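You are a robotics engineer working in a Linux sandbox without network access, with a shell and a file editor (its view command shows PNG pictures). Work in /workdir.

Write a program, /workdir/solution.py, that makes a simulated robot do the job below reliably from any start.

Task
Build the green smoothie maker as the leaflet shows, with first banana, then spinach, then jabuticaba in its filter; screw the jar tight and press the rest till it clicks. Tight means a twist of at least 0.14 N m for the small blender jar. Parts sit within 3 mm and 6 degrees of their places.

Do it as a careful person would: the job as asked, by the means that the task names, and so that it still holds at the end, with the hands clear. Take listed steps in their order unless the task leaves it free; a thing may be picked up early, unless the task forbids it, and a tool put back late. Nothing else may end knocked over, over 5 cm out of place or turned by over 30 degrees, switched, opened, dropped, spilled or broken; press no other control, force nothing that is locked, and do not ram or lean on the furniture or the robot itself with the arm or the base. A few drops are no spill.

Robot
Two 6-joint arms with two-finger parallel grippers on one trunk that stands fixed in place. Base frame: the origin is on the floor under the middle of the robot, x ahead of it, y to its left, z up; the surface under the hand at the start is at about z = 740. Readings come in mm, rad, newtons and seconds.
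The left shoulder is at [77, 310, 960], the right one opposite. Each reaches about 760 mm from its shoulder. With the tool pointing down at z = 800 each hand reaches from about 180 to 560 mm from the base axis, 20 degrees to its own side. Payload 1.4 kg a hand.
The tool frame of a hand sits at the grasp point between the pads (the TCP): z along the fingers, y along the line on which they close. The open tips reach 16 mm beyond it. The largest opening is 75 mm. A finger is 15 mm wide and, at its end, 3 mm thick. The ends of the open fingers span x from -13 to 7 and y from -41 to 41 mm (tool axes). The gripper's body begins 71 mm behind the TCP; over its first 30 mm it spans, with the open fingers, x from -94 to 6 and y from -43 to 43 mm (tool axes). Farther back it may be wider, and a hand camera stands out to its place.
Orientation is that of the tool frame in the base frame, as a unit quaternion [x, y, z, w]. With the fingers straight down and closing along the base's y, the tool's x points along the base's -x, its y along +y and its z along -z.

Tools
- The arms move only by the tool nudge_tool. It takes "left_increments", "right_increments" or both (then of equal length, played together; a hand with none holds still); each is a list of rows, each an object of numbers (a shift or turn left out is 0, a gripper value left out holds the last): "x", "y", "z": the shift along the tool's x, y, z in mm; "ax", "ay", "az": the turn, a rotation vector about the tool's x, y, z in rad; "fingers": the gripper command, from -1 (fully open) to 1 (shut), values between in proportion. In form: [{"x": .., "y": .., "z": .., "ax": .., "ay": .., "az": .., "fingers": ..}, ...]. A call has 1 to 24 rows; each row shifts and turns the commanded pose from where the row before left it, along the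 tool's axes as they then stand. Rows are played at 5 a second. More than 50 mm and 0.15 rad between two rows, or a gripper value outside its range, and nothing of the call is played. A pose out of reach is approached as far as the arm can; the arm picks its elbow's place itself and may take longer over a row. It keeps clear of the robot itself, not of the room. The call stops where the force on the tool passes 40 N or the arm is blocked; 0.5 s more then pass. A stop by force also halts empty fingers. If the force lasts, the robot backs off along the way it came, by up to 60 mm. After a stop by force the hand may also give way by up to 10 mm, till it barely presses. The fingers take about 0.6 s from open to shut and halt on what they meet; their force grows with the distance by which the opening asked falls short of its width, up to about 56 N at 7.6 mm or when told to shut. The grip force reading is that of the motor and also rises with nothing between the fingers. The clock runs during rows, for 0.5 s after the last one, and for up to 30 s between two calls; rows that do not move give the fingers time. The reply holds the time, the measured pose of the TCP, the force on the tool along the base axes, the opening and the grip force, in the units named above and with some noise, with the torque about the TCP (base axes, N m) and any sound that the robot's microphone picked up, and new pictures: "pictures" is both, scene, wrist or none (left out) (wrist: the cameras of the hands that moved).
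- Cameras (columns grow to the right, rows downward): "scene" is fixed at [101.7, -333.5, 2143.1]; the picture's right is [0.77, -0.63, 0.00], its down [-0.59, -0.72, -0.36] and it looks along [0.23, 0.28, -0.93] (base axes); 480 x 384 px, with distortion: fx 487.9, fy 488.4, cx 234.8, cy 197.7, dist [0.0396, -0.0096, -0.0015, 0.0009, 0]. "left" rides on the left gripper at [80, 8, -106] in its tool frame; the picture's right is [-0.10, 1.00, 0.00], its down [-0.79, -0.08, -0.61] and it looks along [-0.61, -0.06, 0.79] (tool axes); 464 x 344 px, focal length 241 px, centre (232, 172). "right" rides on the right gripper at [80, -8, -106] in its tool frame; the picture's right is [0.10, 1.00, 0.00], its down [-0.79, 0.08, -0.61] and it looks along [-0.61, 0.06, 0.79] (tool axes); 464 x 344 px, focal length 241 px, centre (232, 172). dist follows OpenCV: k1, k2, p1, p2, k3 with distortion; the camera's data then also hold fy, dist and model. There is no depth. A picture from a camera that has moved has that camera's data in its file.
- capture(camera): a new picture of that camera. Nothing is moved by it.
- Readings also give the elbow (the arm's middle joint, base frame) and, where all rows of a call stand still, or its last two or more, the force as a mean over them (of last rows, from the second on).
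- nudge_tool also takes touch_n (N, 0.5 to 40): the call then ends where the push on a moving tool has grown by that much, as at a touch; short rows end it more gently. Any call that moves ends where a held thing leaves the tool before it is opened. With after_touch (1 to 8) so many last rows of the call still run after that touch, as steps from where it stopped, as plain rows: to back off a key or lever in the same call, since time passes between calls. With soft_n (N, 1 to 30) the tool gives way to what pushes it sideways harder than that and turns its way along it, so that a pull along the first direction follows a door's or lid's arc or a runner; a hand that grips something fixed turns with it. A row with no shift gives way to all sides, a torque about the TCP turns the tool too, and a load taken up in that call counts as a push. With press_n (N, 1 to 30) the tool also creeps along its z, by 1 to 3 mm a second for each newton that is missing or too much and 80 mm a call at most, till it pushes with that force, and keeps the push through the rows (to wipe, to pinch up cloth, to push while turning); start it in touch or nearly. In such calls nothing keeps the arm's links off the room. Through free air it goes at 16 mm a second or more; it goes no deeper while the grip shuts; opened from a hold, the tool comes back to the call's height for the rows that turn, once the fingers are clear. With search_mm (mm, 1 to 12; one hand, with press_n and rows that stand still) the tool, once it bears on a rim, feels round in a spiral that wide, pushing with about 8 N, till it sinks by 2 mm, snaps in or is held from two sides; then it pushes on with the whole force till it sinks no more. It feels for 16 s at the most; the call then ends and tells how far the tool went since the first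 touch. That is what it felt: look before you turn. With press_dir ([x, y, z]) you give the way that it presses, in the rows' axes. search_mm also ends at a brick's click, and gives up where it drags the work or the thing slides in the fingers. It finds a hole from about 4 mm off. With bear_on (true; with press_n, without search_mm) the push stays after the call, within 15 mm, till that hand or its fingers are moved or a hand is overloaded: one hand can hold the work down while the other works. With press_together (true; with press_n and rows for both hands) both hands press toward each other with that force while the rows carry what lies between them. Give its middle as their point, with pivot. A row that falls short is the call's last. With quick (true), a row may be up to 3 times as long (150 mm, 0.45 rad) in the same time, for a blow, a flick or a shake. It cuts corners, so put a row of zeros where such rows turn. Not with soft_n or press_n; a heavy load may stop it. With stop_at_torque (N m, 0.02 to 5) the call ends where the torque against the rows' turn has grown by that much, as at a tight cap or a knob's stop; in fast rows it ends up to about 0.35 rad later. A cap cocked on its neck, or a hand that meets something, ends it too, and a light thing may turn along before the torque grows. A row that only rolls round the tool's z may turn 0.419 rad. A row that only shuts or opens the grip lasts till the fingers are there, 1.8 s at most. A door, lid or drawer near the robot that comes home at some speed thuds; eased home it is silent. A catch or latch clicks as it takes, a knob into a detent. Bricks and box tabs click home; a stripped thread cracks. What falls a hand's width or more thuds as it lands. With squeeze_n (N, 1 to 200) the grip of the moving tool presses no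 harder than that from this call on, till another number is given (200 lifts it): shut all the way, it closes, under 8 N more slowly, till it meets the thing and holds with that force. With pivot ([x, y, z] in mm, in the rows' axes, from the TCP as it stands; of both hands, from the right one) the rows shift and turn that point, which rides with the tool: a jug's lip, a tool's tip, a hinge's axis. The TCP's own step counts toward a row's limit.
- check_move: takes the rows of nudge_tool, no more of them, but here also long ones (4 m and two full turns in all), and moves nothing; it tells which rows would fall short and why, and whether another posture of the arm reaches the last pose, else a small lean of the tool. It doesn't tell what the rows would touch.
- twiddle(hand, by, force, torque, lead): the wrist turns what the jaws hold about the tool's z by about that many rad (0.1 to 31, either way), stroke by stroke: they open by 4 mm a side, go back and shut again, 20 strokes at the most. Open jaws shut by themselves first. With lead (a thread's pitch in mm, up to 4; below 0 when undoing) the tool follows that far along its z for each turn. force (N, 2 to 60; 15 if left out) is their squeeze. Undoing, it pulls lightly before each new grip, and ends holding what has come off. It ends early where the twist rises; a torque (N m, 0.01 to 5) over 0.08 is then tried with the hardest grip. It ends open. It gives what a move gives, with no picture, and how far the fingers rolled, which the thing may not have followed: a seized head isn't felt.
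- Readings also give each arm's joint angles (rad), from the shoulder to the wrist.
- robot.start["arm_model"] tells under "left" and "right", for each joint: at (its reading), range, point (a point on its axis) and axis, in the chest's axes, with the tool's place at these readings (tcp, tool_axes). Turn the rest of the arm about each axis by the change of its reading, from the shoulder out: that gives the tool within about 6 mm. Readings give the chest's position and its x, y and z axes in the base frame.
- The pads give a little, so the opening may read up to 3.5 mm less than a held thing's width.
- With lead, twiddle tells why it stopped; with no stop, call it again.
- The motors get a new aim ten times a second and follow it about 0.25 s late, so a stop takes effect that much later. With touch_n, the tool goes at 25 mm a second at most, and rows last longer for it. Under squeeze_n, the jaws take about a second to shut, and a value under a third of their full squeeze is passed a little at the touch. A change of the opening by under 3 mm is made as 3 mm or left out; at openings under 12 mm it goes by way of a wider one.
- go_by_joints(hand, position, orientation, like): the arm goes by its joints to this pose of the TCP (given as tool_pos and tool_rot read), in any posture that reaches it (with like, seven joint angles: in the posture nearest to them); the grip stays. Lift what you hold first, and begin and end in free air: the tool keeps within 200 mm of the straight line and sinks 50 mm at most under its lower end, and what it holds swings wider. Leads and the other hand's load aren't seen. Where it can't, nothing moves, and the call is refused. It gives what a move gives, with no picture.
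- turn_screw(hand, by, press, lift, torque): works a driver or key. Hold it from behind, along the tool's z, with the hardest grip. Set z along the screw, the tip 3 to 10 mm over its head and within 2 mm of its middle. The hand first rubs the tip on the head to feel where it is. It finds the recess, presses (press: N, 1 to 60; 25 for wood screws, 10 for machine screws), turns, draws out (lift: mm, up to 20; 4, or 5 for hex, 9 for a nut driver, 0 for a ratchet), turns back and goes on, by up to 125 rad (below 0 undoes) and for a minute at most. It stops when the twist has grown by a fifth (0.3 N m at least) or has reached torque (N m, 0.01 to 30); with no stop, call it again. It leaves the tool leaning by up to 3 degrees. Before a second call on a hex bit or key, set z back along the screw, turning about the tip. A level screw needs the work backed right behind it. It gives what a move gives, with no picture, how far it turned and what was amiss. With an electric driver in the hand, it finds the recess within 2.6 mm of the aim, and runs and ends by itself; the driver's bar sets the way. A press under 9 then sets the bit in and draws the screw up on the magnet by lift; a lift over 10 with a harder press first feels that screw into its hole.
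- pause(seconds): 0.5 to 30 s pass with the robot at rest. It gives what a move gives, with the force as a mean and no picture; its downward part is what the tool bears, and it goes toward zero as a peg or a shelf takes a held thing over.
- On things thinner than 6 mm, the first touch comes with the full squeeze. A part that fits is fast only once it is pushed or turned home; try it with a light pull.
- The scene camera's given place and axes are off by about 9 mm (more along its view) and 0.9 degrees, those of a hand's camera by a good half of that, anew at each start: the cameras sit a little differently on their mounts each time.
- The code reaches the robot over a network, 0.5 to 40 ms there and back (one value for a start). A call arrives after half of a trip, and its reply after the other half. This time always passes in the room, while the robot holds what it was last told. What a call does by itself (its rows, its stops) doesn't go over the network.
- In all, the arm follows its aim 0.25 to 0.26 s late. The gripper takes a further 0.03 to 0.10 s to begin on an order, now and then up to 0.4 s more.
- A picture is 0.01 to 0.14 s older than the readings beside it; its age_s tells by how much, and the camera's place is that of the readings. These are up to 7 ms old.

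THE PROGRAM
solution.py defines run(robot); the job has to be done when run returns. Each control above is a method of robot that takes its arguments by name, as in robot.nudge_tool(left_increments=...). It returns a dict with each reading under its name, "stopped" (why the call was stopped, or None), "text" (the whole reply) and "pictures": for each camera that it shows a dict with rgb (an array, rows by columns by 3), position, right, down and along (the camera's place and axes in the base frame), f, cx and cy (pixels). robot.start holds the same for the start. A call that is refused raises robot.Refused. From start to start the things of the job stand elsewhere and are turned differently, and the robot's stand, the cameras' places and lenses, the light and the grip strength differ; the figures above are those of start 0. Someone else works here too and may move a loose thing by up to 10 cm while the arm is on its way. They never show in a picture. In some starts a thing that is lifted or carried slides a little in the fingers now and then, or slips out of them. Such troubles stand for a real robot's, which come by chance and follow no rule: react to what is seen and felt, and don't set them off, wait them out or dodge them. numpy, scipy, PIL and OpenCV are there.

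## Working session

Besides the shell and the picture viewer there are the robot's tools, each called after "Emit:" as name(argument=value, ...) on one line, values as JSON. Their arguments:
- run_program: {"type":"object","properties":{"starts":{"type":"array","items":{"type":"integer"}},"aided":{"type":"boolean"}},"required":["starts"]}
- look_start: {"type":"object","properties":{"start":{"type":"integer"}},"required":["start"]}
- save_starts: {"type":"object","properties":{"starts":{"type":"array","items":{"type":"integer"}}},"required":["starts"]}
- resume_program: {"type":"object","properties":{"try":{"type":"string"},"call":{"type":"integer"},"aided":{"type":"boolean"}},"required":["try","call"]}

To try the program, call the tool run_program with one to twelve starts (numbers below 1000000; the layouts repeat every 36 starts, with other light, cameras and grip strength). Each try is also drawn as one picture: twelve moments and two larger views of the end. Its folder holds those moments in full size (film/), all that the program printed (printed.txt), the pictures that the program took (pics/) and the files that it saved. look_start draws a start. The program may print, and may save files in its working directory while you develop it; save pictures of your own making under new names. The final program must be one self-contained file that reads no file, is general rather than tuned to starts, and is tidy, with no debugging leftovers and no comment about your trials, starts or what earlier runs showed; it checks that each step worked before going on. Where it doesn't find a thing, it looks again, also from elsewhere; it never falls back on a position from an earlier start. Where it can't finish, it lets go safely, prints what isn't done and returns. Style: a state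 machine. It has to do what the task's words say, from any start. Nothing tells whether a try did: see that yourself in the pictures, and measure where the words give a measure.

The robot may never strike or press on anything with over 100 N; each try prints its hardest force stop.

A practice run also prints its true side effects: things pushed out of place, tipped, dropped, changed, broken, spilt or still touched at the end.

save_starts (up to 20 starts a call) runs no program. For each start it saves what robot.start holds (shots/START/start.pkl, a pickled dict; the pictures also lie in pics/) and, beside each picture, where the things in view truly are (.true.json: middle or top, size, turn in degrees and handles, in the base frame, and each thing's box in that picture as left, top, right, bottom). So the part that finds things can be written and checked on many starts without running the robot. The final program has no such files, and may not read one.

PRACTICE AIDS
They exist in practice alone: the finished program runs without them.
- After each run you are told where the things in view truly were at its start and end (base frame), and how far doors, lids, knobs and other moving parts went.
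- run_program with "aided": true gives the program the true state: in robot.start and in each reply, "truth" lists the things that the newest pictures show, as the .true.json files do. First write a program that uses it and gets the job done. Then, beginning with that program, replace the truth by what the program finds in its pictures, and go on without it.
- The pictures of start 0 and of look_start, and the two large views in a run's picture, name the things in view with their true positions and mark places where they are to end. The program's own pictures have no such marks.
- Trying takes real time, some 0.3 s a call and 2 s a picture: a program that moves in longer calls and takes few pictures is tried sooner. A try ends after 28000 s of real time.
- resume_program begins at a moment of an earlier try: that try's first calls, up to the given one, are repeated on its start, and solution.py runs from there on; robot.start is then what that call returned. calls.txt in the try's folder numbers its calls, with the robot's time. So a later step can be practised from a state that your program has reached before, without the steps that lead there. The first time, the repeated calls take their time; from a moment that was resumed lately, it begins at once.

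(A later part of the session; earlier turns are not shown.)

Emit:
run_program(starts=[2889,3610,3611,3612,3613,3614,3615,3616,3617,3618,3619,3620], aided=false)

```text
start 2889: the program ran to its end; ended at 1484 s after 916 calls; force stops 0; side effects: none; picture: runs/068_start2889/film.png
truly, at the start (base frame, mm): green motor base middle [571.0, -9.0, 793.0], turned -71.0 degrees; jar pad middle [443.0, 379.0, 758.0], turned -92.0 degrees; impeller plate middle [334.0, 357.0, 759.0], turned -92.0 degrees; gasket middle [438.0, 244.0, 757.0], turned -92.0 degrees; filter tube middle [463.0, -388.0, 817.0], turned -95.0 degrees; banana chunk middle [354.0, -208.0, 768.0], turned -95.0 degrees; frozen spinach ball middle [346.0, -292.0, 764.0], turned -95.0 degrees; frozen jabuticaba middle [339.0, -377.0, 763.0], turned -95.0 degrees; drive clutch middle [323.0, 223.0, 756.0], turned -92.0 degrees; jar collar middle [551.0, 375.0, 769.0], turned -92.0 degrees; small blender jar middle [554.0, -270.0, 823.0], turned -95.0 degrees; black jar lid middle [546.0, 240.0, 761.0], turned -92.0 degrees; filler cap middle [558.0, -397.0, 762.0], turned -95.0 degrees; grey draining board middle [441.0, 309.0, 747.0], turned -92.0 degrees; beige fruit board middle [451.0, -302.0, 746.0], turned -95.0 degrees
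truly, at the end (base frame, mm): green motor base middle [571.0, -8.0, 793.0], turned -71.0 degrees; impeller plate middle [575.0, -6.0, 865.0], turned -150.0 degrees; gasket middle [575.0, -7.0, 860.0], turned -131.0 degrees; filter tube middle [575.0, -8.0, 928.0], turned -52.0 degrees; banana chunk middle [577.0, -8.0, 896.0], turned -84.0 degrees; frozen spinach ball middle [576.0, -10.0, 931.0], turned -65.0 degrees; frozen jabuticaba middle [576.0, -6.0, 959.0], turned -42.0 degrees; jar collar middle [575.0, -7.0, 859.0], turned -141.0 degrees; small blender jar middle [579.0, -26.0, 938.0], turned -78.0 degrees; black jar lid middle [575.0, -7.0, 1018.0], turned -116.0 degrees; filler cap middle [575.0, -7.0, 1034.0], turned -80.0 degrees; grey draining board middle [441.0, 309.0, 747.0], turned -92.0 degrees; beige fruit board middle [451.0, -302.0, 746.0], turned -95.0 degrees
tighten: the left arm fell short: stopped in row 11 (left hand): the arm was blocked (hand on something outside); the commanded pose is now the measured one
grasp: the cap is not where it was
The smoothie maker is built.

start 3610: the program ran to its end; ended at 1257 s after 787 calls; force stops 0; side effects: none; picture: runs/068_start3610/film.png
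truly, at the start (base frame, mm): green motor base middle [560.0, -2.0, 793.0], turned -117.0 degrees; jar pad middle [458.0, 350.0, 758.0], turned -86.0 degrees; impeller plate middle [353.0, 317.0, 759.0], turned -86.0 degrees; gasket middle [468.0, 215.0, 757.0], turned -86.0 degrees; filter tube middle [459.0, -393.0, 817.0], turned -93.0 degrees; banana chunk middle [342.0, -217.0, 768.0], turned -93.0 degrees; frozen spinach ball middle [338.0, -302.0, 764.0], turned -93.0 degrees; frozen jabuticaba middle [334.0, -387.0, 763.0], turned -93.0 degrees; drive clutch middle [355.0, 182.0, 756.0], turned -86.0 degrees; jar collar middle [566.0, 357.0, 769.0], turned -86.0 degrees; small blender jar middle [545.0, -271.0, 823.0], turned -93.0 degrees; black jar lid middle [576.0, 223.0, 761.0], turned -86.0 degrees; filler cap middle [554.0, -397.0, 762.0], turned -93.0 degrees; beige fruit board middle [443.0, -307.0, 746.0], turned -93.0 degrees; grey draining board middle [464.0, 280.0, 747.0], turned -86.0 degrees
truly, at the end (base frame, mm): green motor base middle [560.0, -2.0, 793.0], turned -117.0 degrees; gasket middle [564.0, -3.0, 860.0], turned -104.0 degrees; filter tube middle [564.0, -3.0, 928.0], turned -48.0 degrees; banana chunk middle [565.0, -4.0, 896.0], turned -89.0 degrees; frozen spinach ball middle [565.0, -3.0, 931.0], turned -61.0 degrees; frozen jabuticaba middle [562.0, -2.0, 959.0], turned -49.0 degrees; jar collar middle [563.0, -3.0, 859.0], turned -124.0 degrees; small blender jar middle [556.0, -21.0, 938.0], turned -112.0 degrees; black jar lid middle [563.0, -3.0, 1018.0], turned -109.0 degrees; filler cap middle [563.0, -3.0, 1034.0], turned -50.0 degrees; beige fruit board middle [443.0, -307.0, 746.0], turned -93.0 degrees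; grey draining board middle [464.0, 280.0, 747.0], turned -86.0 degrees
The smoothie maker is built.

start 3611: the program ran to its end; ended at 1248 s after 782 calls; force stops 0; side effects: none; picture: runs/068_start3611/film.png
truly, at the start (base frame, mm): green motor base middle [534.0, -21.0, 793.0], turned -112.0 degrees; jar pad middle [467.0, 329.0, 758.0], turned -89.0 degrees; impeller plate middle [360.0, 302.0, 759.0], turned -89.0 degrees; gasket middle [470.0, 194.0, 757.0], turned -89.0 degrees; filter tube middle [456.0, -382.0, 817.0], turned -99.0 degrees; banana chunk middle [358.0, -195.0, 768.0], turned -99.0 degrees; frozen spinach ball middle [345.0, -279.0, 764.0], turned -99.0 degrees; frozen jabuticaba middle [332.0, -363.0, 763.0], turned -99.0 degrees; drive clutch middle [356.0, 166.0, 756.0], turned -89.0 degrees; jar collar middle [575.0, 332.0, 769.0], turned -89.0 degrees; small blender jar middle [554.0, -270.0, 823.0], turned -99.0 degrees; black jar lid middle [578.0, 197.0, 761.0], turned -89.0 degrees; filler cap middle [550.0, -396.0, 762.0], turned -99.0 degrees; beige fruit board middle [449.0, -295.0, 746.0], turned -99.0 degrees; grey draining board middle [469.0, 259.0, 747.0], turned -89.0 degrees
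truly, at the end (base frame, mm): green motor base middle [534.0, -21.0, 793.0], turned -113.0 degrees; impeller plate middle [538.0, -22.0, 865.0], turned -147.0 degrees; gasket middle [538.0, -22.0, 860.0], turned -132.0 degrees; filter tube middle [538.0, -23.0, 928.0], turned -57.0 degrees; banana chunk middle [538.0, -23.0, 896.0], turned -89.0 degrees; frozen spinach ball middle [537.0, -23.0, 931.0], turned -72.0 degrees; frozen jabuticaba middle [537.0, -21.0, 959.0], turned -55.0 degrees; jar collar middle [538.0, -23.0, 859.0], turned -135.0 degrees; small blender jar middle [530.0, -40.0, 938.0], turned -114.0 degrees; black jar lid middle [538.0, -23.0, 1018.0], turned -110.0 degrees; filler cap middle [538.0, -23.0, 1034.0], turned -57.0 degrees; beige fruit board middle [449.0, -295.0, 746.0], turned -99.0 degrees; grey draining board middle [469.0, 260.0, 747.0], turned -89.0 degrees
The smoothie maker is built.

start 3612: the program ran to its end; ended at 1212 s after 760 calls; force stops 0; side effects: none; picture: runs/068_start3612/film.png
truly, at the start (base frame, mm): green motor base middle [537.0, 27.0, 793.0], turned -85.0 degrees; jar pad middle [463.0, 412.0, 758.0], turned -95.0 degrees; impeller plate middle [354.0, 396.0, 759.0], turned -95.0 degrees; gasket middle [452.0, 277.0, 757.0], turned -95.0 degrees; filter tube middle [472.0, -409.0, 817.0], turned -90.0 degrees; banana chunk middle [346.0, -240.0, 768.0], turned -90.0 degrees; frozen spinach ball middle [347.0, -325.0, 764.0], turned -90.0 degrees; frozen jabuticaba middle [347.0, -410.0, 763.0], turned -90.0 degrees; drive clutch middle [335.0, 262.0, 756.0], turned -95.0 degrees; jar collar middle [571.0, 402.0, 769.0], turned -95.0 degrees; small blender jar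 middle [552.0, -283.0, 823.0], turned -90.0 degrees; black jar lid middle [560.0, 268.0, 761.0], turned -95.0 degrees; filler cap middle [567.0, -409.0, 762.0], turned -90.0 degrees; grey draining board middle [457.0, 342.0, 747.0], turned -95.0 degrees; beige fruit board middle [452.0, -324.0, 746.0], turned -90.0 degrees
truly, at the end (base frame, mm): green motor base middle [537.0, 27.0, 793.0], turned -85.0 degrees; impeller plate middle [541.0, 28.0, 865.0], turned -155.0 degrees; gasket middle [541.0, 28.0, 860.0], turned -132.0 degrees; filter tube middle [541.0, 29.0, 928.0], turned -41.0 degrees; banana chunk middle [540.0, 30.0, 896.0], turned -66.0 degrees; frozen spinach ball middle [541.0, 30.0, 931.0], turned -50.0 degrees; frozen jabuticaba middle [540.0, 30.0, 959.0], turned -35.0 degrees; jar collar middle [541.0, 27.0, 859.0], turned -145.0 degrees; small blender jar middle [543.0, 8.0, 938.0], turned -86.0 degrees; black jar lid middle [541.0, 27.0, 1018.0], turned -120.0 degrees; filler cap middle [541.0, 27.0, 1034.0], turned -43.0 degrees; beige fruit board middle [452.0, -324.0, 746.0], turned -90.0 degrees; grey draining board middle [457.0, 342.0, 747.0], turned -95.0 degrees
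The smoothie maker is built.

start 3613: the program ran to its end; ended at 1358 s after 854 calls; force stops 0; side effects: none; picture: runs/068_start3613/film.png
truly, at the start (base frame, mm): green motor base middle [536.0, -23.0, 793.0], turned -84.0 degrees; jar pad middle [458.0, 383.0, 758.0], turned -85.0 degrees; impeller plate middle [352.0, 349.0, 759.0], turned -85.0 degrees; gasket middle [468.0, 248.0, 757.0], turned -85.0 degrees; filter tube middle [462.0, -394.0, 817.0], turned -94.0 degrees; banana chunk middle [348.0, -216.0, 768.0], turned -94.0 degrees; frozen spinach ball middle [343.0, -301.0, 764.0], turned -94.0 degrees; frozen jabuticaba middle [337.0, -386.0, 763.0], turned -94.0 degrees; drive clutch middle [356.0, 214.0, 756.0], turned -85.0 degrees; jar collar middle [565.0, 392.0, 769.0], turned -85.0 degrees; small blender jar middle [550.0, -273.0, 823.0], turned -94.0 degrees; black jar lid middle [576.0, 257.0, 761.0], turned -85.0 degrees; filler cap middle [557.0, -400.0, 762.0], turned -94.0 degrees; beige fruit board middle [448.0, -308.0, 746.0], turned -94.0 degrees; grey draining board middle [463.0, 313.0, 747.0], turned -85.0 degrees
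truly, at the end (base frame, mm): green motor base middle [536.0, -23.0, 793.0], turned -84.0 degrees; impeller plate middle [540.0, -23.0, 865.0], turned -130.0 degrees; gasket middle [539.0, -22.0, 860.0], turned -116.0 degrees; filter tube middle [538.0, -22.0, 928.0], turned -51.0 degrees; banana chunk middle [538.0, -23.0, 896.0], turned -83.0 degrees; frozen spinach ball middle [538.0, -21.0, 931.0], turned -64.0 degrees; frozen jabuticaba middle [537.0, -25.0, 959.0], turned -47.0 degrees; jar collar middle [540.0, -22.0, 859.0], turned -129.0 degrees; small blender jar middle [544.0, -41.0, 938.0], turned -78.0 degrees; black jar lid middle [540.0, -22.0, 1018.0], turned -114.0 degrees; filler cap middle [540.0, -22.0, 1034.0], turned -52.0 degrees; beige fruit board middle [448.0, -308.0, 746.0], turned -94.0 degrees; grey draining board middle [463.0, 313.0, 747.0], turned -85.0 degrees
carry: the left arm fell short: stopped in row 12 (left hand): the held thing left the tool; the commanded pose is now the measured one
The smoothie maker is built.

start 3614: the program ran to its end; ended at 1399 s after 868 calls; force stops 0; side effects: none; picture: runs/068_start3614/film.png
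truly, at the start (base frame, mm): green motor base middle [568.0, 11.0, 793.0], turned -83.0 degrees; jar pad middle [444.0, 360.0, 758.0], turned -93.0 degrees; impeller plate middle [335.0, 341.0, 759.0], turned -93.0 degrees; gasket middle [436.0, 225.0, 757.0], turned -93.0 degrees; filter tube middle [478.0, -369.0, 817.0], turned -91.0 degrees; banana chunk middle [354.0, -198.0, 768.0], turned -91.0 degrees; frozen spinach ball middle [354.0, -283.0, 764.0], turned -91.0 degrees; frozen jabuticaba middle [353.0, -368.0, 763.0], turned -91.0 degrees; drive clutch middle [320.0, 207.0, 756.0], turned -93.0 degrees; jar collar middle [552.0, 354.0, 769.0], turned -93.0 degrees; small blender jar middle [559.0, -244.0, 823.0], turned -91.0 degrees; black jar lid middle [544.0, 219.0, 761.0], turned -93.0 degrees; filler cap middle [573.0, -370.0, 762.0], turned -91.0 degrees; grey draining board middle [440.0, 290.0, 747.0], turned -93.0 degrees; beige fruit board middle [459.0, -284.0, 746.0], turned -91.0 degrees
truly, at the end (base frame, mm): green motor base middle [566.0, 13.0, 793.0], turned -86.0 degrees; gasket middle [570.0, 13.0, 860.0], turned -125.0 degrees; filter tube middle [569.0, 13.0, 928.0], turned -47.0 degrees; banana chunk middle [569.0, 13.0, 896.0], turned -80.0 degrees; frozen spinach ball middle [570.0, 14.0, 931.0], turned -61.0 degrees; frozen jabuticaba middle [571.0, 11.0, 959.0], turned -47.0 degrees; jar collar middle [570.0, 14.0, 859.0], turned -136.0 degrees; small blender jar middle [572.0, -6.0, 938.0], turned -86.0 degrees; black jar lid middle [570.0, 14.0, 1018.0], turned -112.0 degrees; filler cap middle [570.0, 14.0, 1034.0], turned -51.0 degrees; grey draining board middle [440.0, 290.0, 747.0], turned -93.0 degrees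; beige fruit board middle [459.0, -284.0, 746.0], turned -91.0 degrees
grasp: the right arm fell short: stopped in row 6 (right hand): the held thing left the tool; the commanded pose is now the measured one
The smoothie maker is built.

start 3615: the program ran to its end; ended at 1328 s after 847 calls; force stops 0; side effects: none; picture: runs/068_start3615/film.png
truly, at the start (base frame, mm): green motor base middle [529.0, 40.0, 793.0], turned -78.0 degrees; jar pad middle [467.0, 395.0, 758.0], turned -90.0 degrees; impeller plate middle [359.0, 370.0, 759.0], turned -90.0 degrees; gasket middle [467.0, 260.0, 757.0], turned -90.0 degrees; filter tube middle [467.0, -397.0, 817.0], turned -87.0 degrees; banana chunk middle [333.0, -233.0, 768.0], turned -87.0 degrees; frozen spinach ball middle [338.0, -318.0, 764.0], turned -87.0 degrees; frozen jabuticaba middle [342.0, -403.0, 763.0], turned -87.0 degrees; drive clutch middle [352.0, 235.0, 756.0], turned -90.0 degrees; jar collar middle [575.0, 396.0, 769.0], turned -90.0 degrees; small blender jar middle [540.0, -267.0, 823.0], turned -87.0 degrees; black jar lid middle [575.0, 261.0, 761.0], turned -90.0 degrees; filler cap middle [562.0, -392.0, 762.0], turned -87.0 degrees; beige fruit board middle [443.0, -313.0, 746.0], turned -87.0 degrees; grey draining board middle [467.0, 325.0, 747.0], turned -90.0 degrees
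truly, at the end (base frame, mm): green motor base middle [529.0, 40.0, 793.0], turned -79.0 degrees; impeller plate middle [534.0, 41.0, 865.0], turned -138.0 degrees; gasket middle [533.0, 41.0, 860.0], turned -120.0 degrees; filter tube middle [533.0, 39.0, 928.0], turned -38.0 degrees; banana chunk middle [533.0, 38.0, 896.0], turned -76.0 degrees; frozen spinach ball middle [532.0, 40.0, 931.0], turned -49.0 degrees; frozen jabuticaba middle [534.0, 41.0, 959.0], turned -32.0 degrees; jar collar middle [533.0, 41.0, 859.0], turned -134.0 degrees; small blender jar middle [536.0, 22.0, 938.0], turned -79.0 degrees; black jar lid middle [533.0, 41.0, 1018.0], turned -114.0 degrees; filler cap middle [533.0, 41.0, 1034.0], turned -42.0 degrees; beige fruit board middle [443.0, -313.0, 746.0], turned -87.0 degrees; grey draining board middle [467.0, 325.0, 747.0], turned -90.0 degrees
grasp: the clutch is not where it was
insert: the spinach is not seen in the fingers
The smoothie maker is built.

start 3616: the program ran to its end; ended at 1261 s after 789 calls; force stops 0; side effects: none; picture: runs/068_start3616/film.png
truly, at the start (base frame, mm): green motor base middle [536.0, -18.0, 793.0], turned -120.0 degrees; jar pad middle [449.0, 341.0, 758.0], turned -89.0 degrees; impeller plate middle [341.0, 314.0, 759.0], turned -89.0 degrees; gasket middle [451.0, 206.0, 757.0], turned -89.0 degrees; filter tube middle [459.0, -394.0, 817.0], turned -91.0 degrees; banana chunk middle [336.0, -222.0, 768.0], turned -91.0 degrees; frozen spinach ball middle [335.0, -307.0, 764.0], turned -91.0 degrees; frozen jabuticaba middle [334.0, -392.0, 763.0], turned -91.0 degrees; drive clutch middle [336.0, 179.0, 756.0], turned -89.0 degrees; jar collar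 middle [557.0, 342.0, 769.0], turned -89.0 degrees; small blender jar middle [541.0, -269.0, 823.0], turned -91.0 degrees; black jar lid middle [559.0, 207.0, 761.0], turned -89.0 degrees; filler cap middle [554.0, -395.0, 762.0], turned -91.0 degrees; beige fruit board middle [440.0, -308.0, 746.0], turned -91.0 degrees; grey draining board middle [450.0, 271.0, 747.0], turned -89.0 degrees
truly, at the end (base frame, mm): green motor base middle [536.0, -18.0, 793.0], turned -120.0 degrees; impeller plate middle [539.0, -19.0, 865.0], turned -139.0 degrees; gasket middle [539.0, -19.0, 860.0], turned -120.0 degrees; filter tube middle [538.0, -18.0, 928.0], turned -49.0 degrees; banana chunk middle [538.0, -20.0, 896.0], turned -77.0 degrees; frozen spinach ball middle [539.0, -17.0, 931.0], turned -55.0 degrees; frozen jabuticaba middle [538.0, -19.0, 959.0], turned -42.0 degrees; jar collar middle [539.0, -20.0, 859.0], turned -135.0 degrees; small blender jar middle [529.0, -36.0, 938.0], turned -121.0 degrees; black jar lid middle [539.0, -20.0, 1018.0], turned -112.0 degrees; filler cap middle [539.0, -20.0, 1034.0], turned -49.0 degrees; beige fruit board middle [440.0, -308.0, 746.0], turned -91.0 degrees; grey draining board middle [450.0, 271.0, 747.0], turned -89.0 degrees
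The smoothie maker is built.

start 3617: the program ran to its end; ended at 1258 s after 784 calls; force stops 0; side effects: none; picture: runs/068_start3617/film.png
truly, at the start (base frame, mm): green motor base middle [541.0, 51.0, 793.0], turned -90.0 degrees; jar pad middle [429.0, 362.0, 758.0], turned -90.0 degrees; impeller plate middle [321.0, 336.0, 759.0], turned -90.0 degrees; gasket middle [430.0, 227.0, 757.0], turned -90.0 degrees; filter tube middle [470.0, -383.0, 817.0], turned -92.0 degrees; banana chunk middle [352.0, -208.0, 768.0], turned -92.0 degrees; frozen spinach ball middle [348.0, -293.0, 764.0], turned -92.0 degrees; frozen jabuticaba middle [345.0, -378.0, 763.0], turned -92.0 degrees; drive clutch middle [315.0, 201.0, 756.0], turned -90.0 degrees; jar collar middle [537.0, 363.0, 769.0], turned -90.0 degrees; small blender jar middle [555.0, -261.0, 823.0], turned -92.0 degrees; black jar lid middle [538.0, 228.0, 761.0], turned -90.0 degrees; filler cap middle [565.0, -387.0, 762.0], turned -92.0 degrees; grey draining board middle [429.0, 292.0, 747.0], turned -90.0 degrees; beige fruit board middle [453.0, -297.0, 746.0], turned -92.0 degrees
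truly, at the end (base frame, mm): green motor base middle [541.0, 51.0, 793.0], turned -90.0 degrees; gasket middle [545.0, 52.0, 860.0], turned -116.0 degrees; filter tube middle [544.0, 52.0, 928.0], turned -45.0 degrees; banana chunk middle [544.0, 53.0, 896.0], turned -75.0 degrees; frozen spinach ball middle [543.0, 51.0, 931.0], turned -57.0 degrees; frozen jabuticaba middle [544.0, 55.0, 959.0], turned -38.0 degrees; jar collar middle [545.0, 51.0, 859.0], turned -130.0 degrees; small blender jar middle [545.0, 32.0, 938.0], turned -90.0 degrees; black jar lid middle [545.0, 51.0, 1018.0], turned -108.0 degrees; filler cap middle [545.0, 51.0, 1034.0], turned -46.0 degrees; grey draining board middle [430.0, 293.0, 747.0], turned -90.0 degrees; beige fruit board middle [453.0, -297.0, 746.0], turned -92.0 degrees
The smoothie maker is built.

start 3618: the program ran to its end; ended at 1296 s after 809 calls; force stops 0; side effects: none; picture: runs/068_start3618/film.png
truly, at the start (base frame, mm): green motor base middle [548.0, 59.0, 793.0], turned -97.0 degrees; jar pad middle [467.0, 396.0, 758.0], turned -89.0 degrees; impeller plate middle [360.0, 368.0, 759.0], turned -89.0 degrees; gasket middle [471.0, 261.0, 757.0], turned -89.0 degrees; filter tube middle [473.0, -367.0, 817.0], turned -89.0 degrees; banana chunk middle [344.0, -200.0, 768.0], turned -89.0 degrees; frozen spinach ball middle [346.0, -285.0, 764.0], turned -89.0 degrees; frozen jabuticaba middle [348.0, -370.0, 763.0], turned -89.0 degrees; drive clutch middle [356.0, 233.0, 756.0], turned -89.0 degrees; jar collar middle [575.0, 399.0, 769.0], turned -89.0 degrees; small blender jar middle [550.0, -239.0, 823.0], turned -89.0 degrees; black jar lid middle [579.0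, 264.0, 761.0], turned -89.0 degrees; filler cap middle [568.0, -365.0, 762.0], turned -89.0 degrees; beige fruit board middle [451.0, -283.0, 746.0], turned -89.0 degrees; grey draining board middle [469.0, 326.0, 747.0], turned -89.0 degrees
truly, at the end (base frame, mm): green motor base middle [547.0, 59.0, 793.0], turned -98.0 degrees; gasket middle [550.0, 58.0, 860.0], turned -115.0 degrees; filter tube middle [551.0, 58.0, 928.0], turned -41.0 degrees; banana chunk middle [551.0, 58.0, 896.0], turned -76.0 degrees; frozen spinach ball middle [552.0, 57.0, 931.0], turned -55.0 degrees; frozen jabuticaba middle [549.0, 59.0, 959.0], turned -41.0 degrees; jar collar middle [551.0, 58.0, 859.0], turned -125.0 degrees; small blender jar middle [550.0, 39.0, 938.0], turned -93.0 degrees; black jar lid middle [551.0, 58.0, 1018.0], turned -111.0 degrees; filler cap middle [551.0, 58.0, 1034.0], turned -44.0 degrees; beige fruit board middle [451.0, -283.0, 746.0], turned -89.0 degrees; grey draining board middle [469.0, 326.0, 747.0], turned -89.0 degrees
The smoothie maker is built.

start 3619: the program ran to its end; ended at 1456 s after 934 calls; force stops 0; side effects: none; picture: runs/068_start3619/film.png
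truly, at the start (base frame, mm): green motor base middle [520.0, 41.0, 793.0], turned -104.0 degrees; jar pad middle [441.0, 387.0, 758.0], turned -86.0 degrees; impeller plate middle [335.0, 353.0, 759.0], turned -86.0 degrees; gasket middle [451.0, 252.0, 757.0], turned -86.0 degrees; filter tube middle [470.0, -375.0, 817.0], turned -90.0 degrees; banana chunk middle [346.0, -205.0, 768.0], turned -90.0 degrees; frozen spinach ball middle [345.0, -290.0, 764.0], turned -90.0 degrees; frozen jabuticaba middle [345.0, -375.0, 763.0], turned -90.0 degrees; drive clutch middle [338.0, 218.0, 756.0], turned -86.0 degrees; jar collar middle [549.0, 395.0, 769.0], turned -86.0 degrees; small blender jar middle [550.0, -250.0, 823.0], turned -90.0 degrees; black jar lid middle [559.0, 260.0, 761.0], turned -86.0 degrees; filler cap middle [565.0, -375.0, 762.0], turned -90.0 degrees; beige fruit board middle [450.0, -290.0, 746.0], turned -90.0 degrees; grey draining board middle [446.0, 317.0, 747.0], turned -86.0 degrees
truly, at the end (base frame, mm): green motor base middle [520.0, 41.0, 793.0], turned -104.0 degrees; gasket middle [524.0, 41.0, 860.0], turned -113.0 degrees; filter tube middle [525.0, 40.0, 928.0], turned -43.0 degrees; banana chunk middle [525.0, 40.0, 896.0], turned -72.0 degrees; frozen spinach ball middle [524.0, 42.0, 931.0], turned -55.0 degrees; frozen jabuticaba middle [522.0, 41.0, 959.0], turned -40.0 degrees; jar collar middle [524.0, 40.0, 859.0], turned -129.0 degrees; small blender jar middle [520.0, 22.0, 938.0], turned -101.0 degrees; black jar lid middle [524.0, 40.0, 1018.0], turned -110.0 degrees; filler cap middle [524.0, 40.0, 1034.0], turned -45.0 degrees; grey draining board middle [446.0, 317.0, 747.0], turned -86.0 degrees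; beige fruit board middle [450.0, -290.0, 746.0], turned -90.0 degrees
locate: the cap is not where it was
The smoothie maker is built.

start 3620: the program ran to its end; ended at 1136 s after 700 calls; force stops 0; side effects: none; picture: runs/068_start3620/film.png
truly, at the start (base frame, mm): green motor base middle [576.0, 33.0, 793.0], turned -90.0 degrees; jar pad middle [438.0, 354.0, 758.0], turned -85.0 degrees; impeller plate middle [332.0, 320.0, 759.0], turned -85.0 degrees; gasket middle [448.0, 219.0, 757.0], turned -85.0 degrees; filter tube middle [483.0, -398.0, 817.0], turned -87.0 degrees; banana chunk middle [349.0, -234.0, 768.0], turned -87.0 degrees; frozen spinach ball middle [354.0, -319.0, 764.0], turned -87.0 degrees; frozen jabuticaba middle [358.0, -404.0, 763.0], turned -87.0 degrees; drive clutch middle [336.0, 185.0, 756.0], turned -85.0 degrees; jar collar middle [545.0, 363.0, 769.0], turned -85.0 degrees; small blender jar middle [557.0, -268.0, 823.0], turned -87.0 degrees; black jar lid middle [556.0, 228.0, 761.0], turned -85.0 degrees; filler cap middle [578.0, -392.0, 762.0], turned -87.0 degrees; grey draining board middle [443.0, 284.0, 747.0], turned -85.0 degrees; beige fruit board middle [459.0, -314.0, 746.0], turned -87.0 degrees
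truly, at the end (base frame, mm): green motor base middle [576.0, 33.0, 793.0], turned -90.0 degrees; impeller plate middle [581.0, 33.0, 865.0], turned -122.0 degrees; gasket middle [580.0, 34.0, 860.0], turned -104.0 degrees; filter tube middle [580.0, 35.0, 928.0], turned -43.0 degrees; banana chunk middle [581.0, 34.0, 896.0], turned -96.0 degrees; frozen spinach ball middle [579.0, 36.0, 931.0], turned -50.0 degrees; frozen jabuticaba middle [581.0, 33.0, 959.0], turned -37.0 degrees; jar collar middle [580.0, 33.0, 859.0], turned -120.0 degrees; small blender jar middle [582.0, 14.0, 938.0], turned -85.0 degrees; black jar lid middle [580.0, 33.0, 1018.0], turned -105.0 degrees; filler cap middle [580.0, 33.0, 1034.0], turned -44.0 degrees; grey draining board middle [443.0, 285.0, 747.0], turned -85.0 degrees; beige fruit board middle [459.0, -314.0, 746.0], turned -87.0 degrees
The smoothie maker is built.
```

```bash
cd /workdir && ls runs/068_start3613 && for s in 3613 3614; do echo == $s; cat runs/068_start$s/printed.txt; grep -n "left the tool\|thud\|crack" runs/068_start$s/calls.txt | cut -c1-220 | head; done; cat sheet.py; head -5 runs/068_start3613/calls.txt | cut -c1-250; cat judge.py | head -50
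```

```text
calls.txt
film
film.png
pics
printed.txt
solution.py
== 3613
carry: the left arm fell short: stopped in row 12 (left hand): the held thing left the tool; the commanded pose is now the measured one
The smoothie maker is built.
== 3614
grasp: the right arm fell short: stopped in row 6 (right hand): the held thing left the tool; the commanded pose is now the measured one
The smoothie maker is built.
import cv2,glob,sys,numpy as np,os
r,a,b=sys.argv[1],int(sys.argv[2]),int(sys.argv[3]); side=sys.argv[4] if len(sys.argv)>4 else ''; W=int(sys.argv[5]) if len(sys.argv)>5 else 8
fs=sorted([f for f in glob.glob('runs/%s/pics/*%s.png'%(r,side)) if a<=int(os.path.basename(f).split('_')[0])<=b],key=lambda f:int(os.path.basename(f).split('_')[0]))
w=1600//W; h=w*344//464; ims=[]
for f in fs:
    im=cv2.resize(cv2.imread(f),(w,h),interpolation=cv2.INTER_AREA); cv2.putText(im,os.path.basename(f)[:-4],(3,14),0,0.5,(0,255,255),1); ims.append(im)
while len(ims)%W: ims.append(np.zeros((h,w,3),np.uint8))
cv2.imwrite('v.png',np.vstack([np.hstack(ims[i:i+W]) for i in range(0,len(ims),W)])); print(len(fs))
1 2.5 s nudge_tool
2 3.2 s nudge_tool
3 3.2 s capture
4 6.0 s nudge_tool
5 6.8 s nudge_tool
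import sys,pickle,glob,re
for pat in sys.argv[1:]:
  for run in sorted(glob.glob('runs/%s*'%pat)):
    C=pickle.load(open(run+'/calls.pkl','rb')); M=pickle.load(open(run+'/marks.pkl','rb')); txt=open(run+'/log.txt').read()
    ms=sorted(M); st=lambda n:next((b for a,b in ms[::-1] if a<n),'')
    H=[(c[0],c[3]['heard']) for c in C if c[3].get('heard') and c[3]['heard']!='thud']
    net=sum(h.count('snap')-h.count('pop') for _,h in H)
    ks=[k for k in ms if k[1]=='SCREW jar']; thread='-'
    if ks:
        T=M[ks[0]]['truth']; E=M[ms[-1]]['truth']; thread='%d'%((T['jar']['yaw']-T['collar']['yaw']-E['jar']['yaw']+E['collar']['yaw']+180)%360+180)
    print(run[5:],'net',net,'thread',thread,' '.join('%s(%s#%d)'%(h,st(n)[:3]+st(n)[st(n).find(' '):][:4],n) for n,h in H))
    for l in txt.split('\n'):
        if l and not l.startswith((' ','==','END','The smoothie')): print('      ',l[:150])
```

View /workdir/runs/068_start3613/film.png

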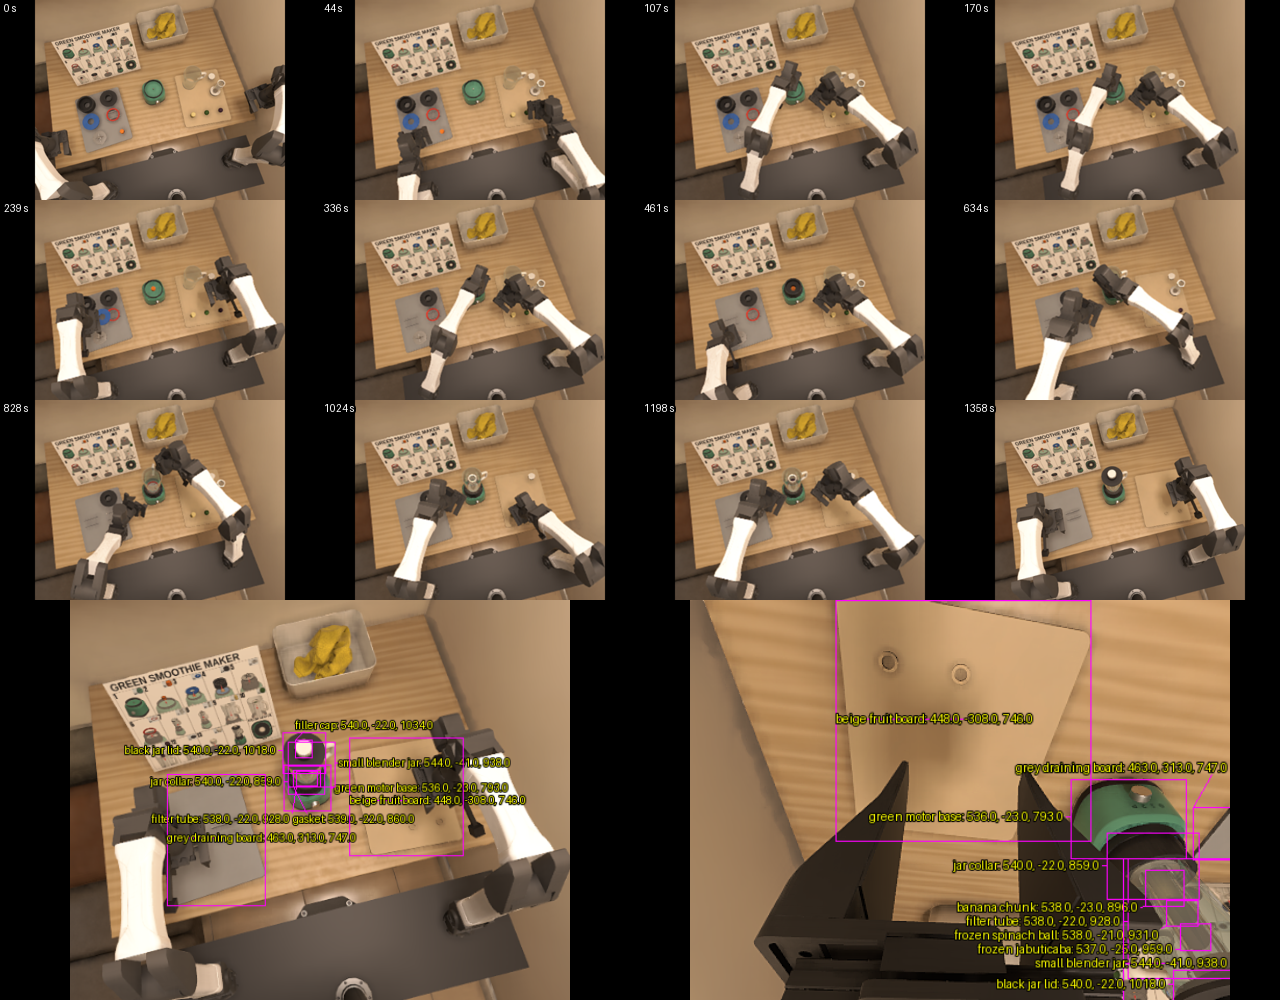

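View /workdir/runs/068_start3614/film.png

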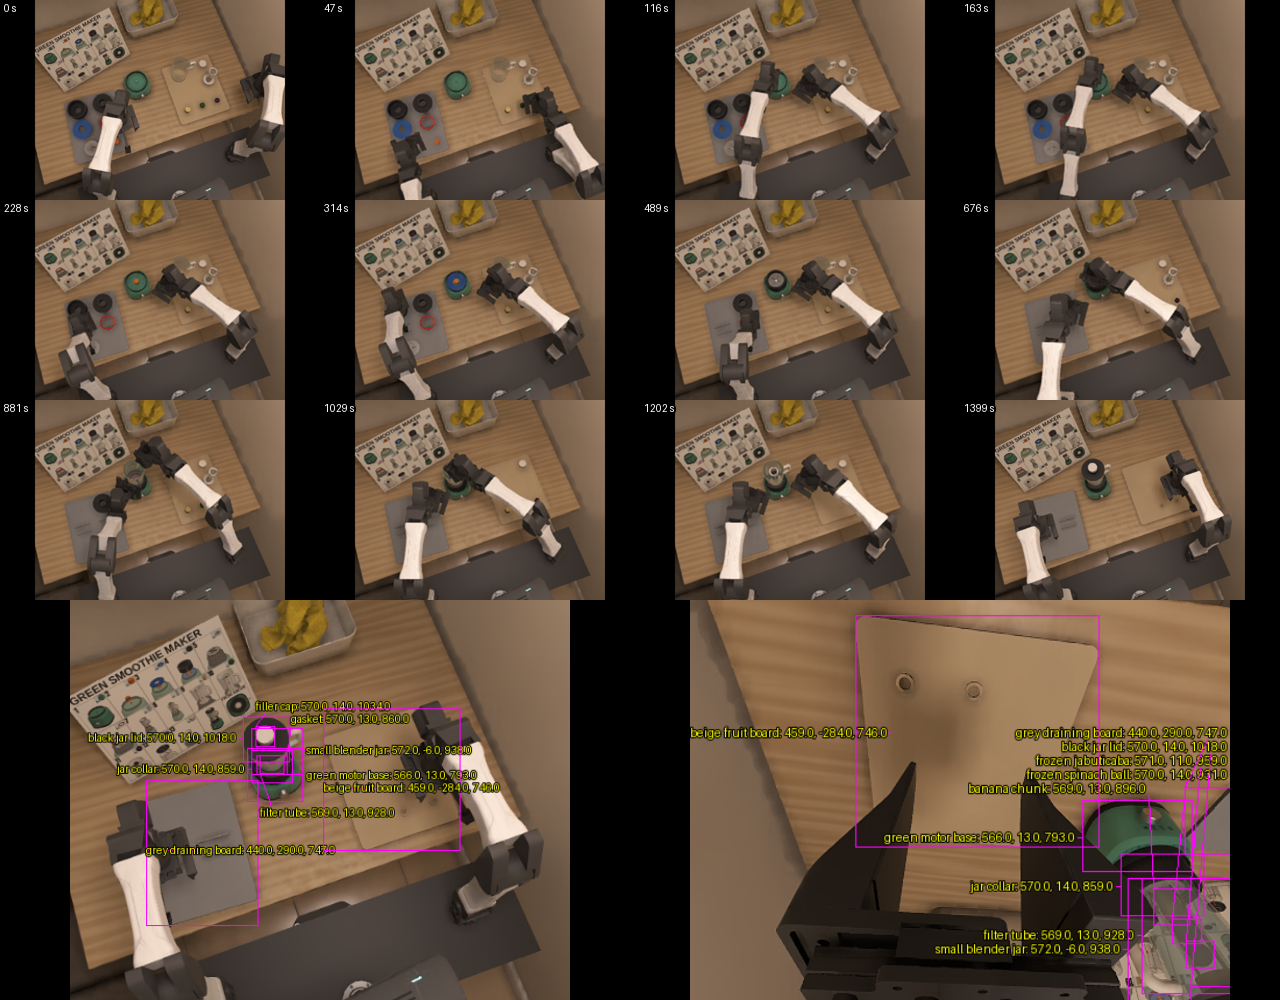

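```bash
cd /workdir && ls runs/068_start3614/pics | grep png | wc -l; python3 sheet.py 068_start3613 25 75 left 10 && cp v.png v1.png; python3 sheet.py 068_start3614 95 260 right 14 && cp v.png v2.png
```

```text
253
7
18
```

View /workdir/v1.png

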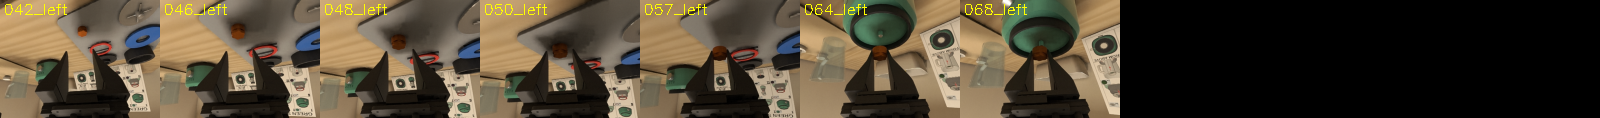

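View /workdir/v2.png

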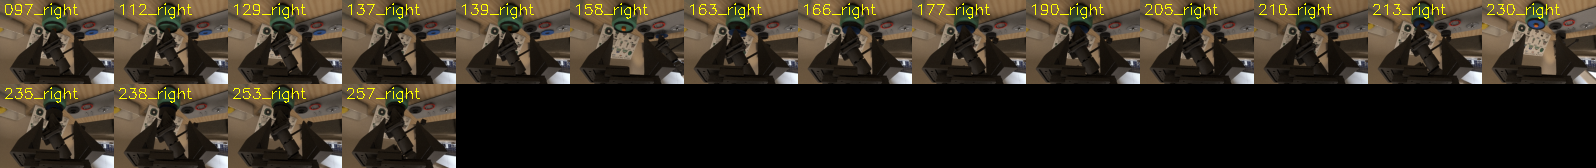

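```bash
cd /workdir && python3 sheet.py 068_start3613 105 200 left 10 && cp v.png v1.png; python3 sheet.py 068_start3614 340 868 right 14 && cp v.png v2.png
```

```text
16
78
```

View /workdir/v1.png

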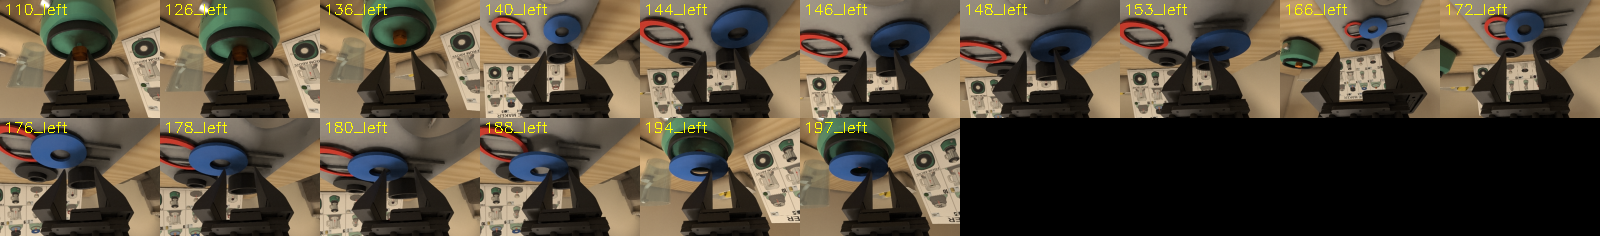

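View /workdir/v2.png

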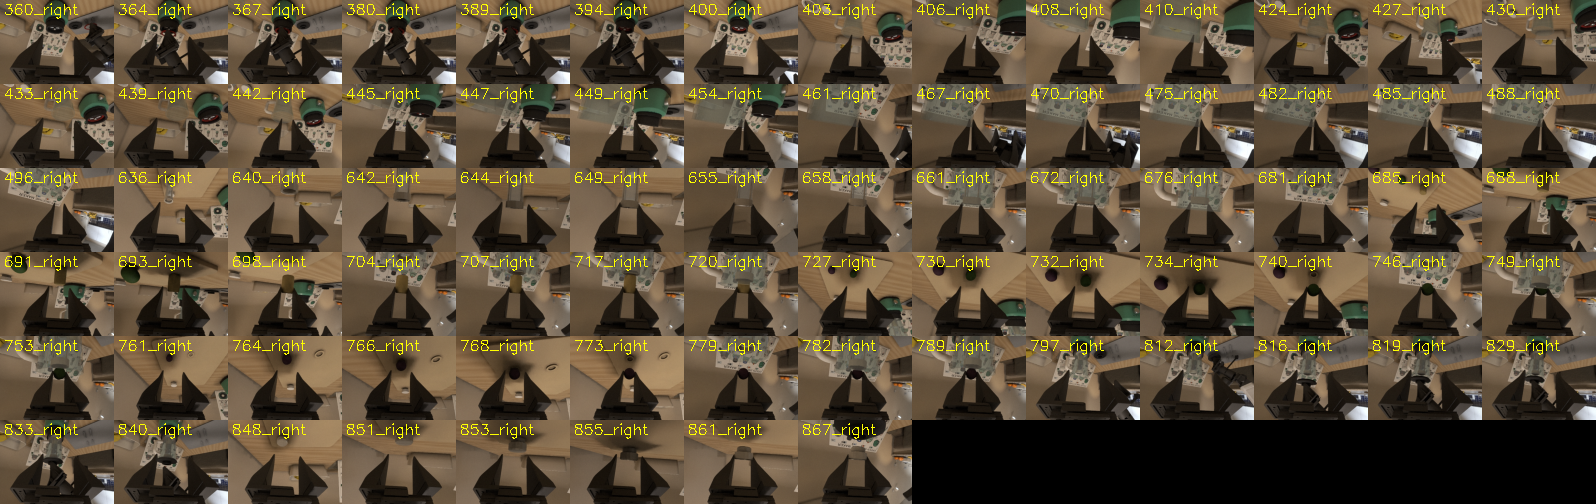

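```bash
cd /workdir; cmp solution.py old/v67/solution_final.py && echo same
```

```text
same
```

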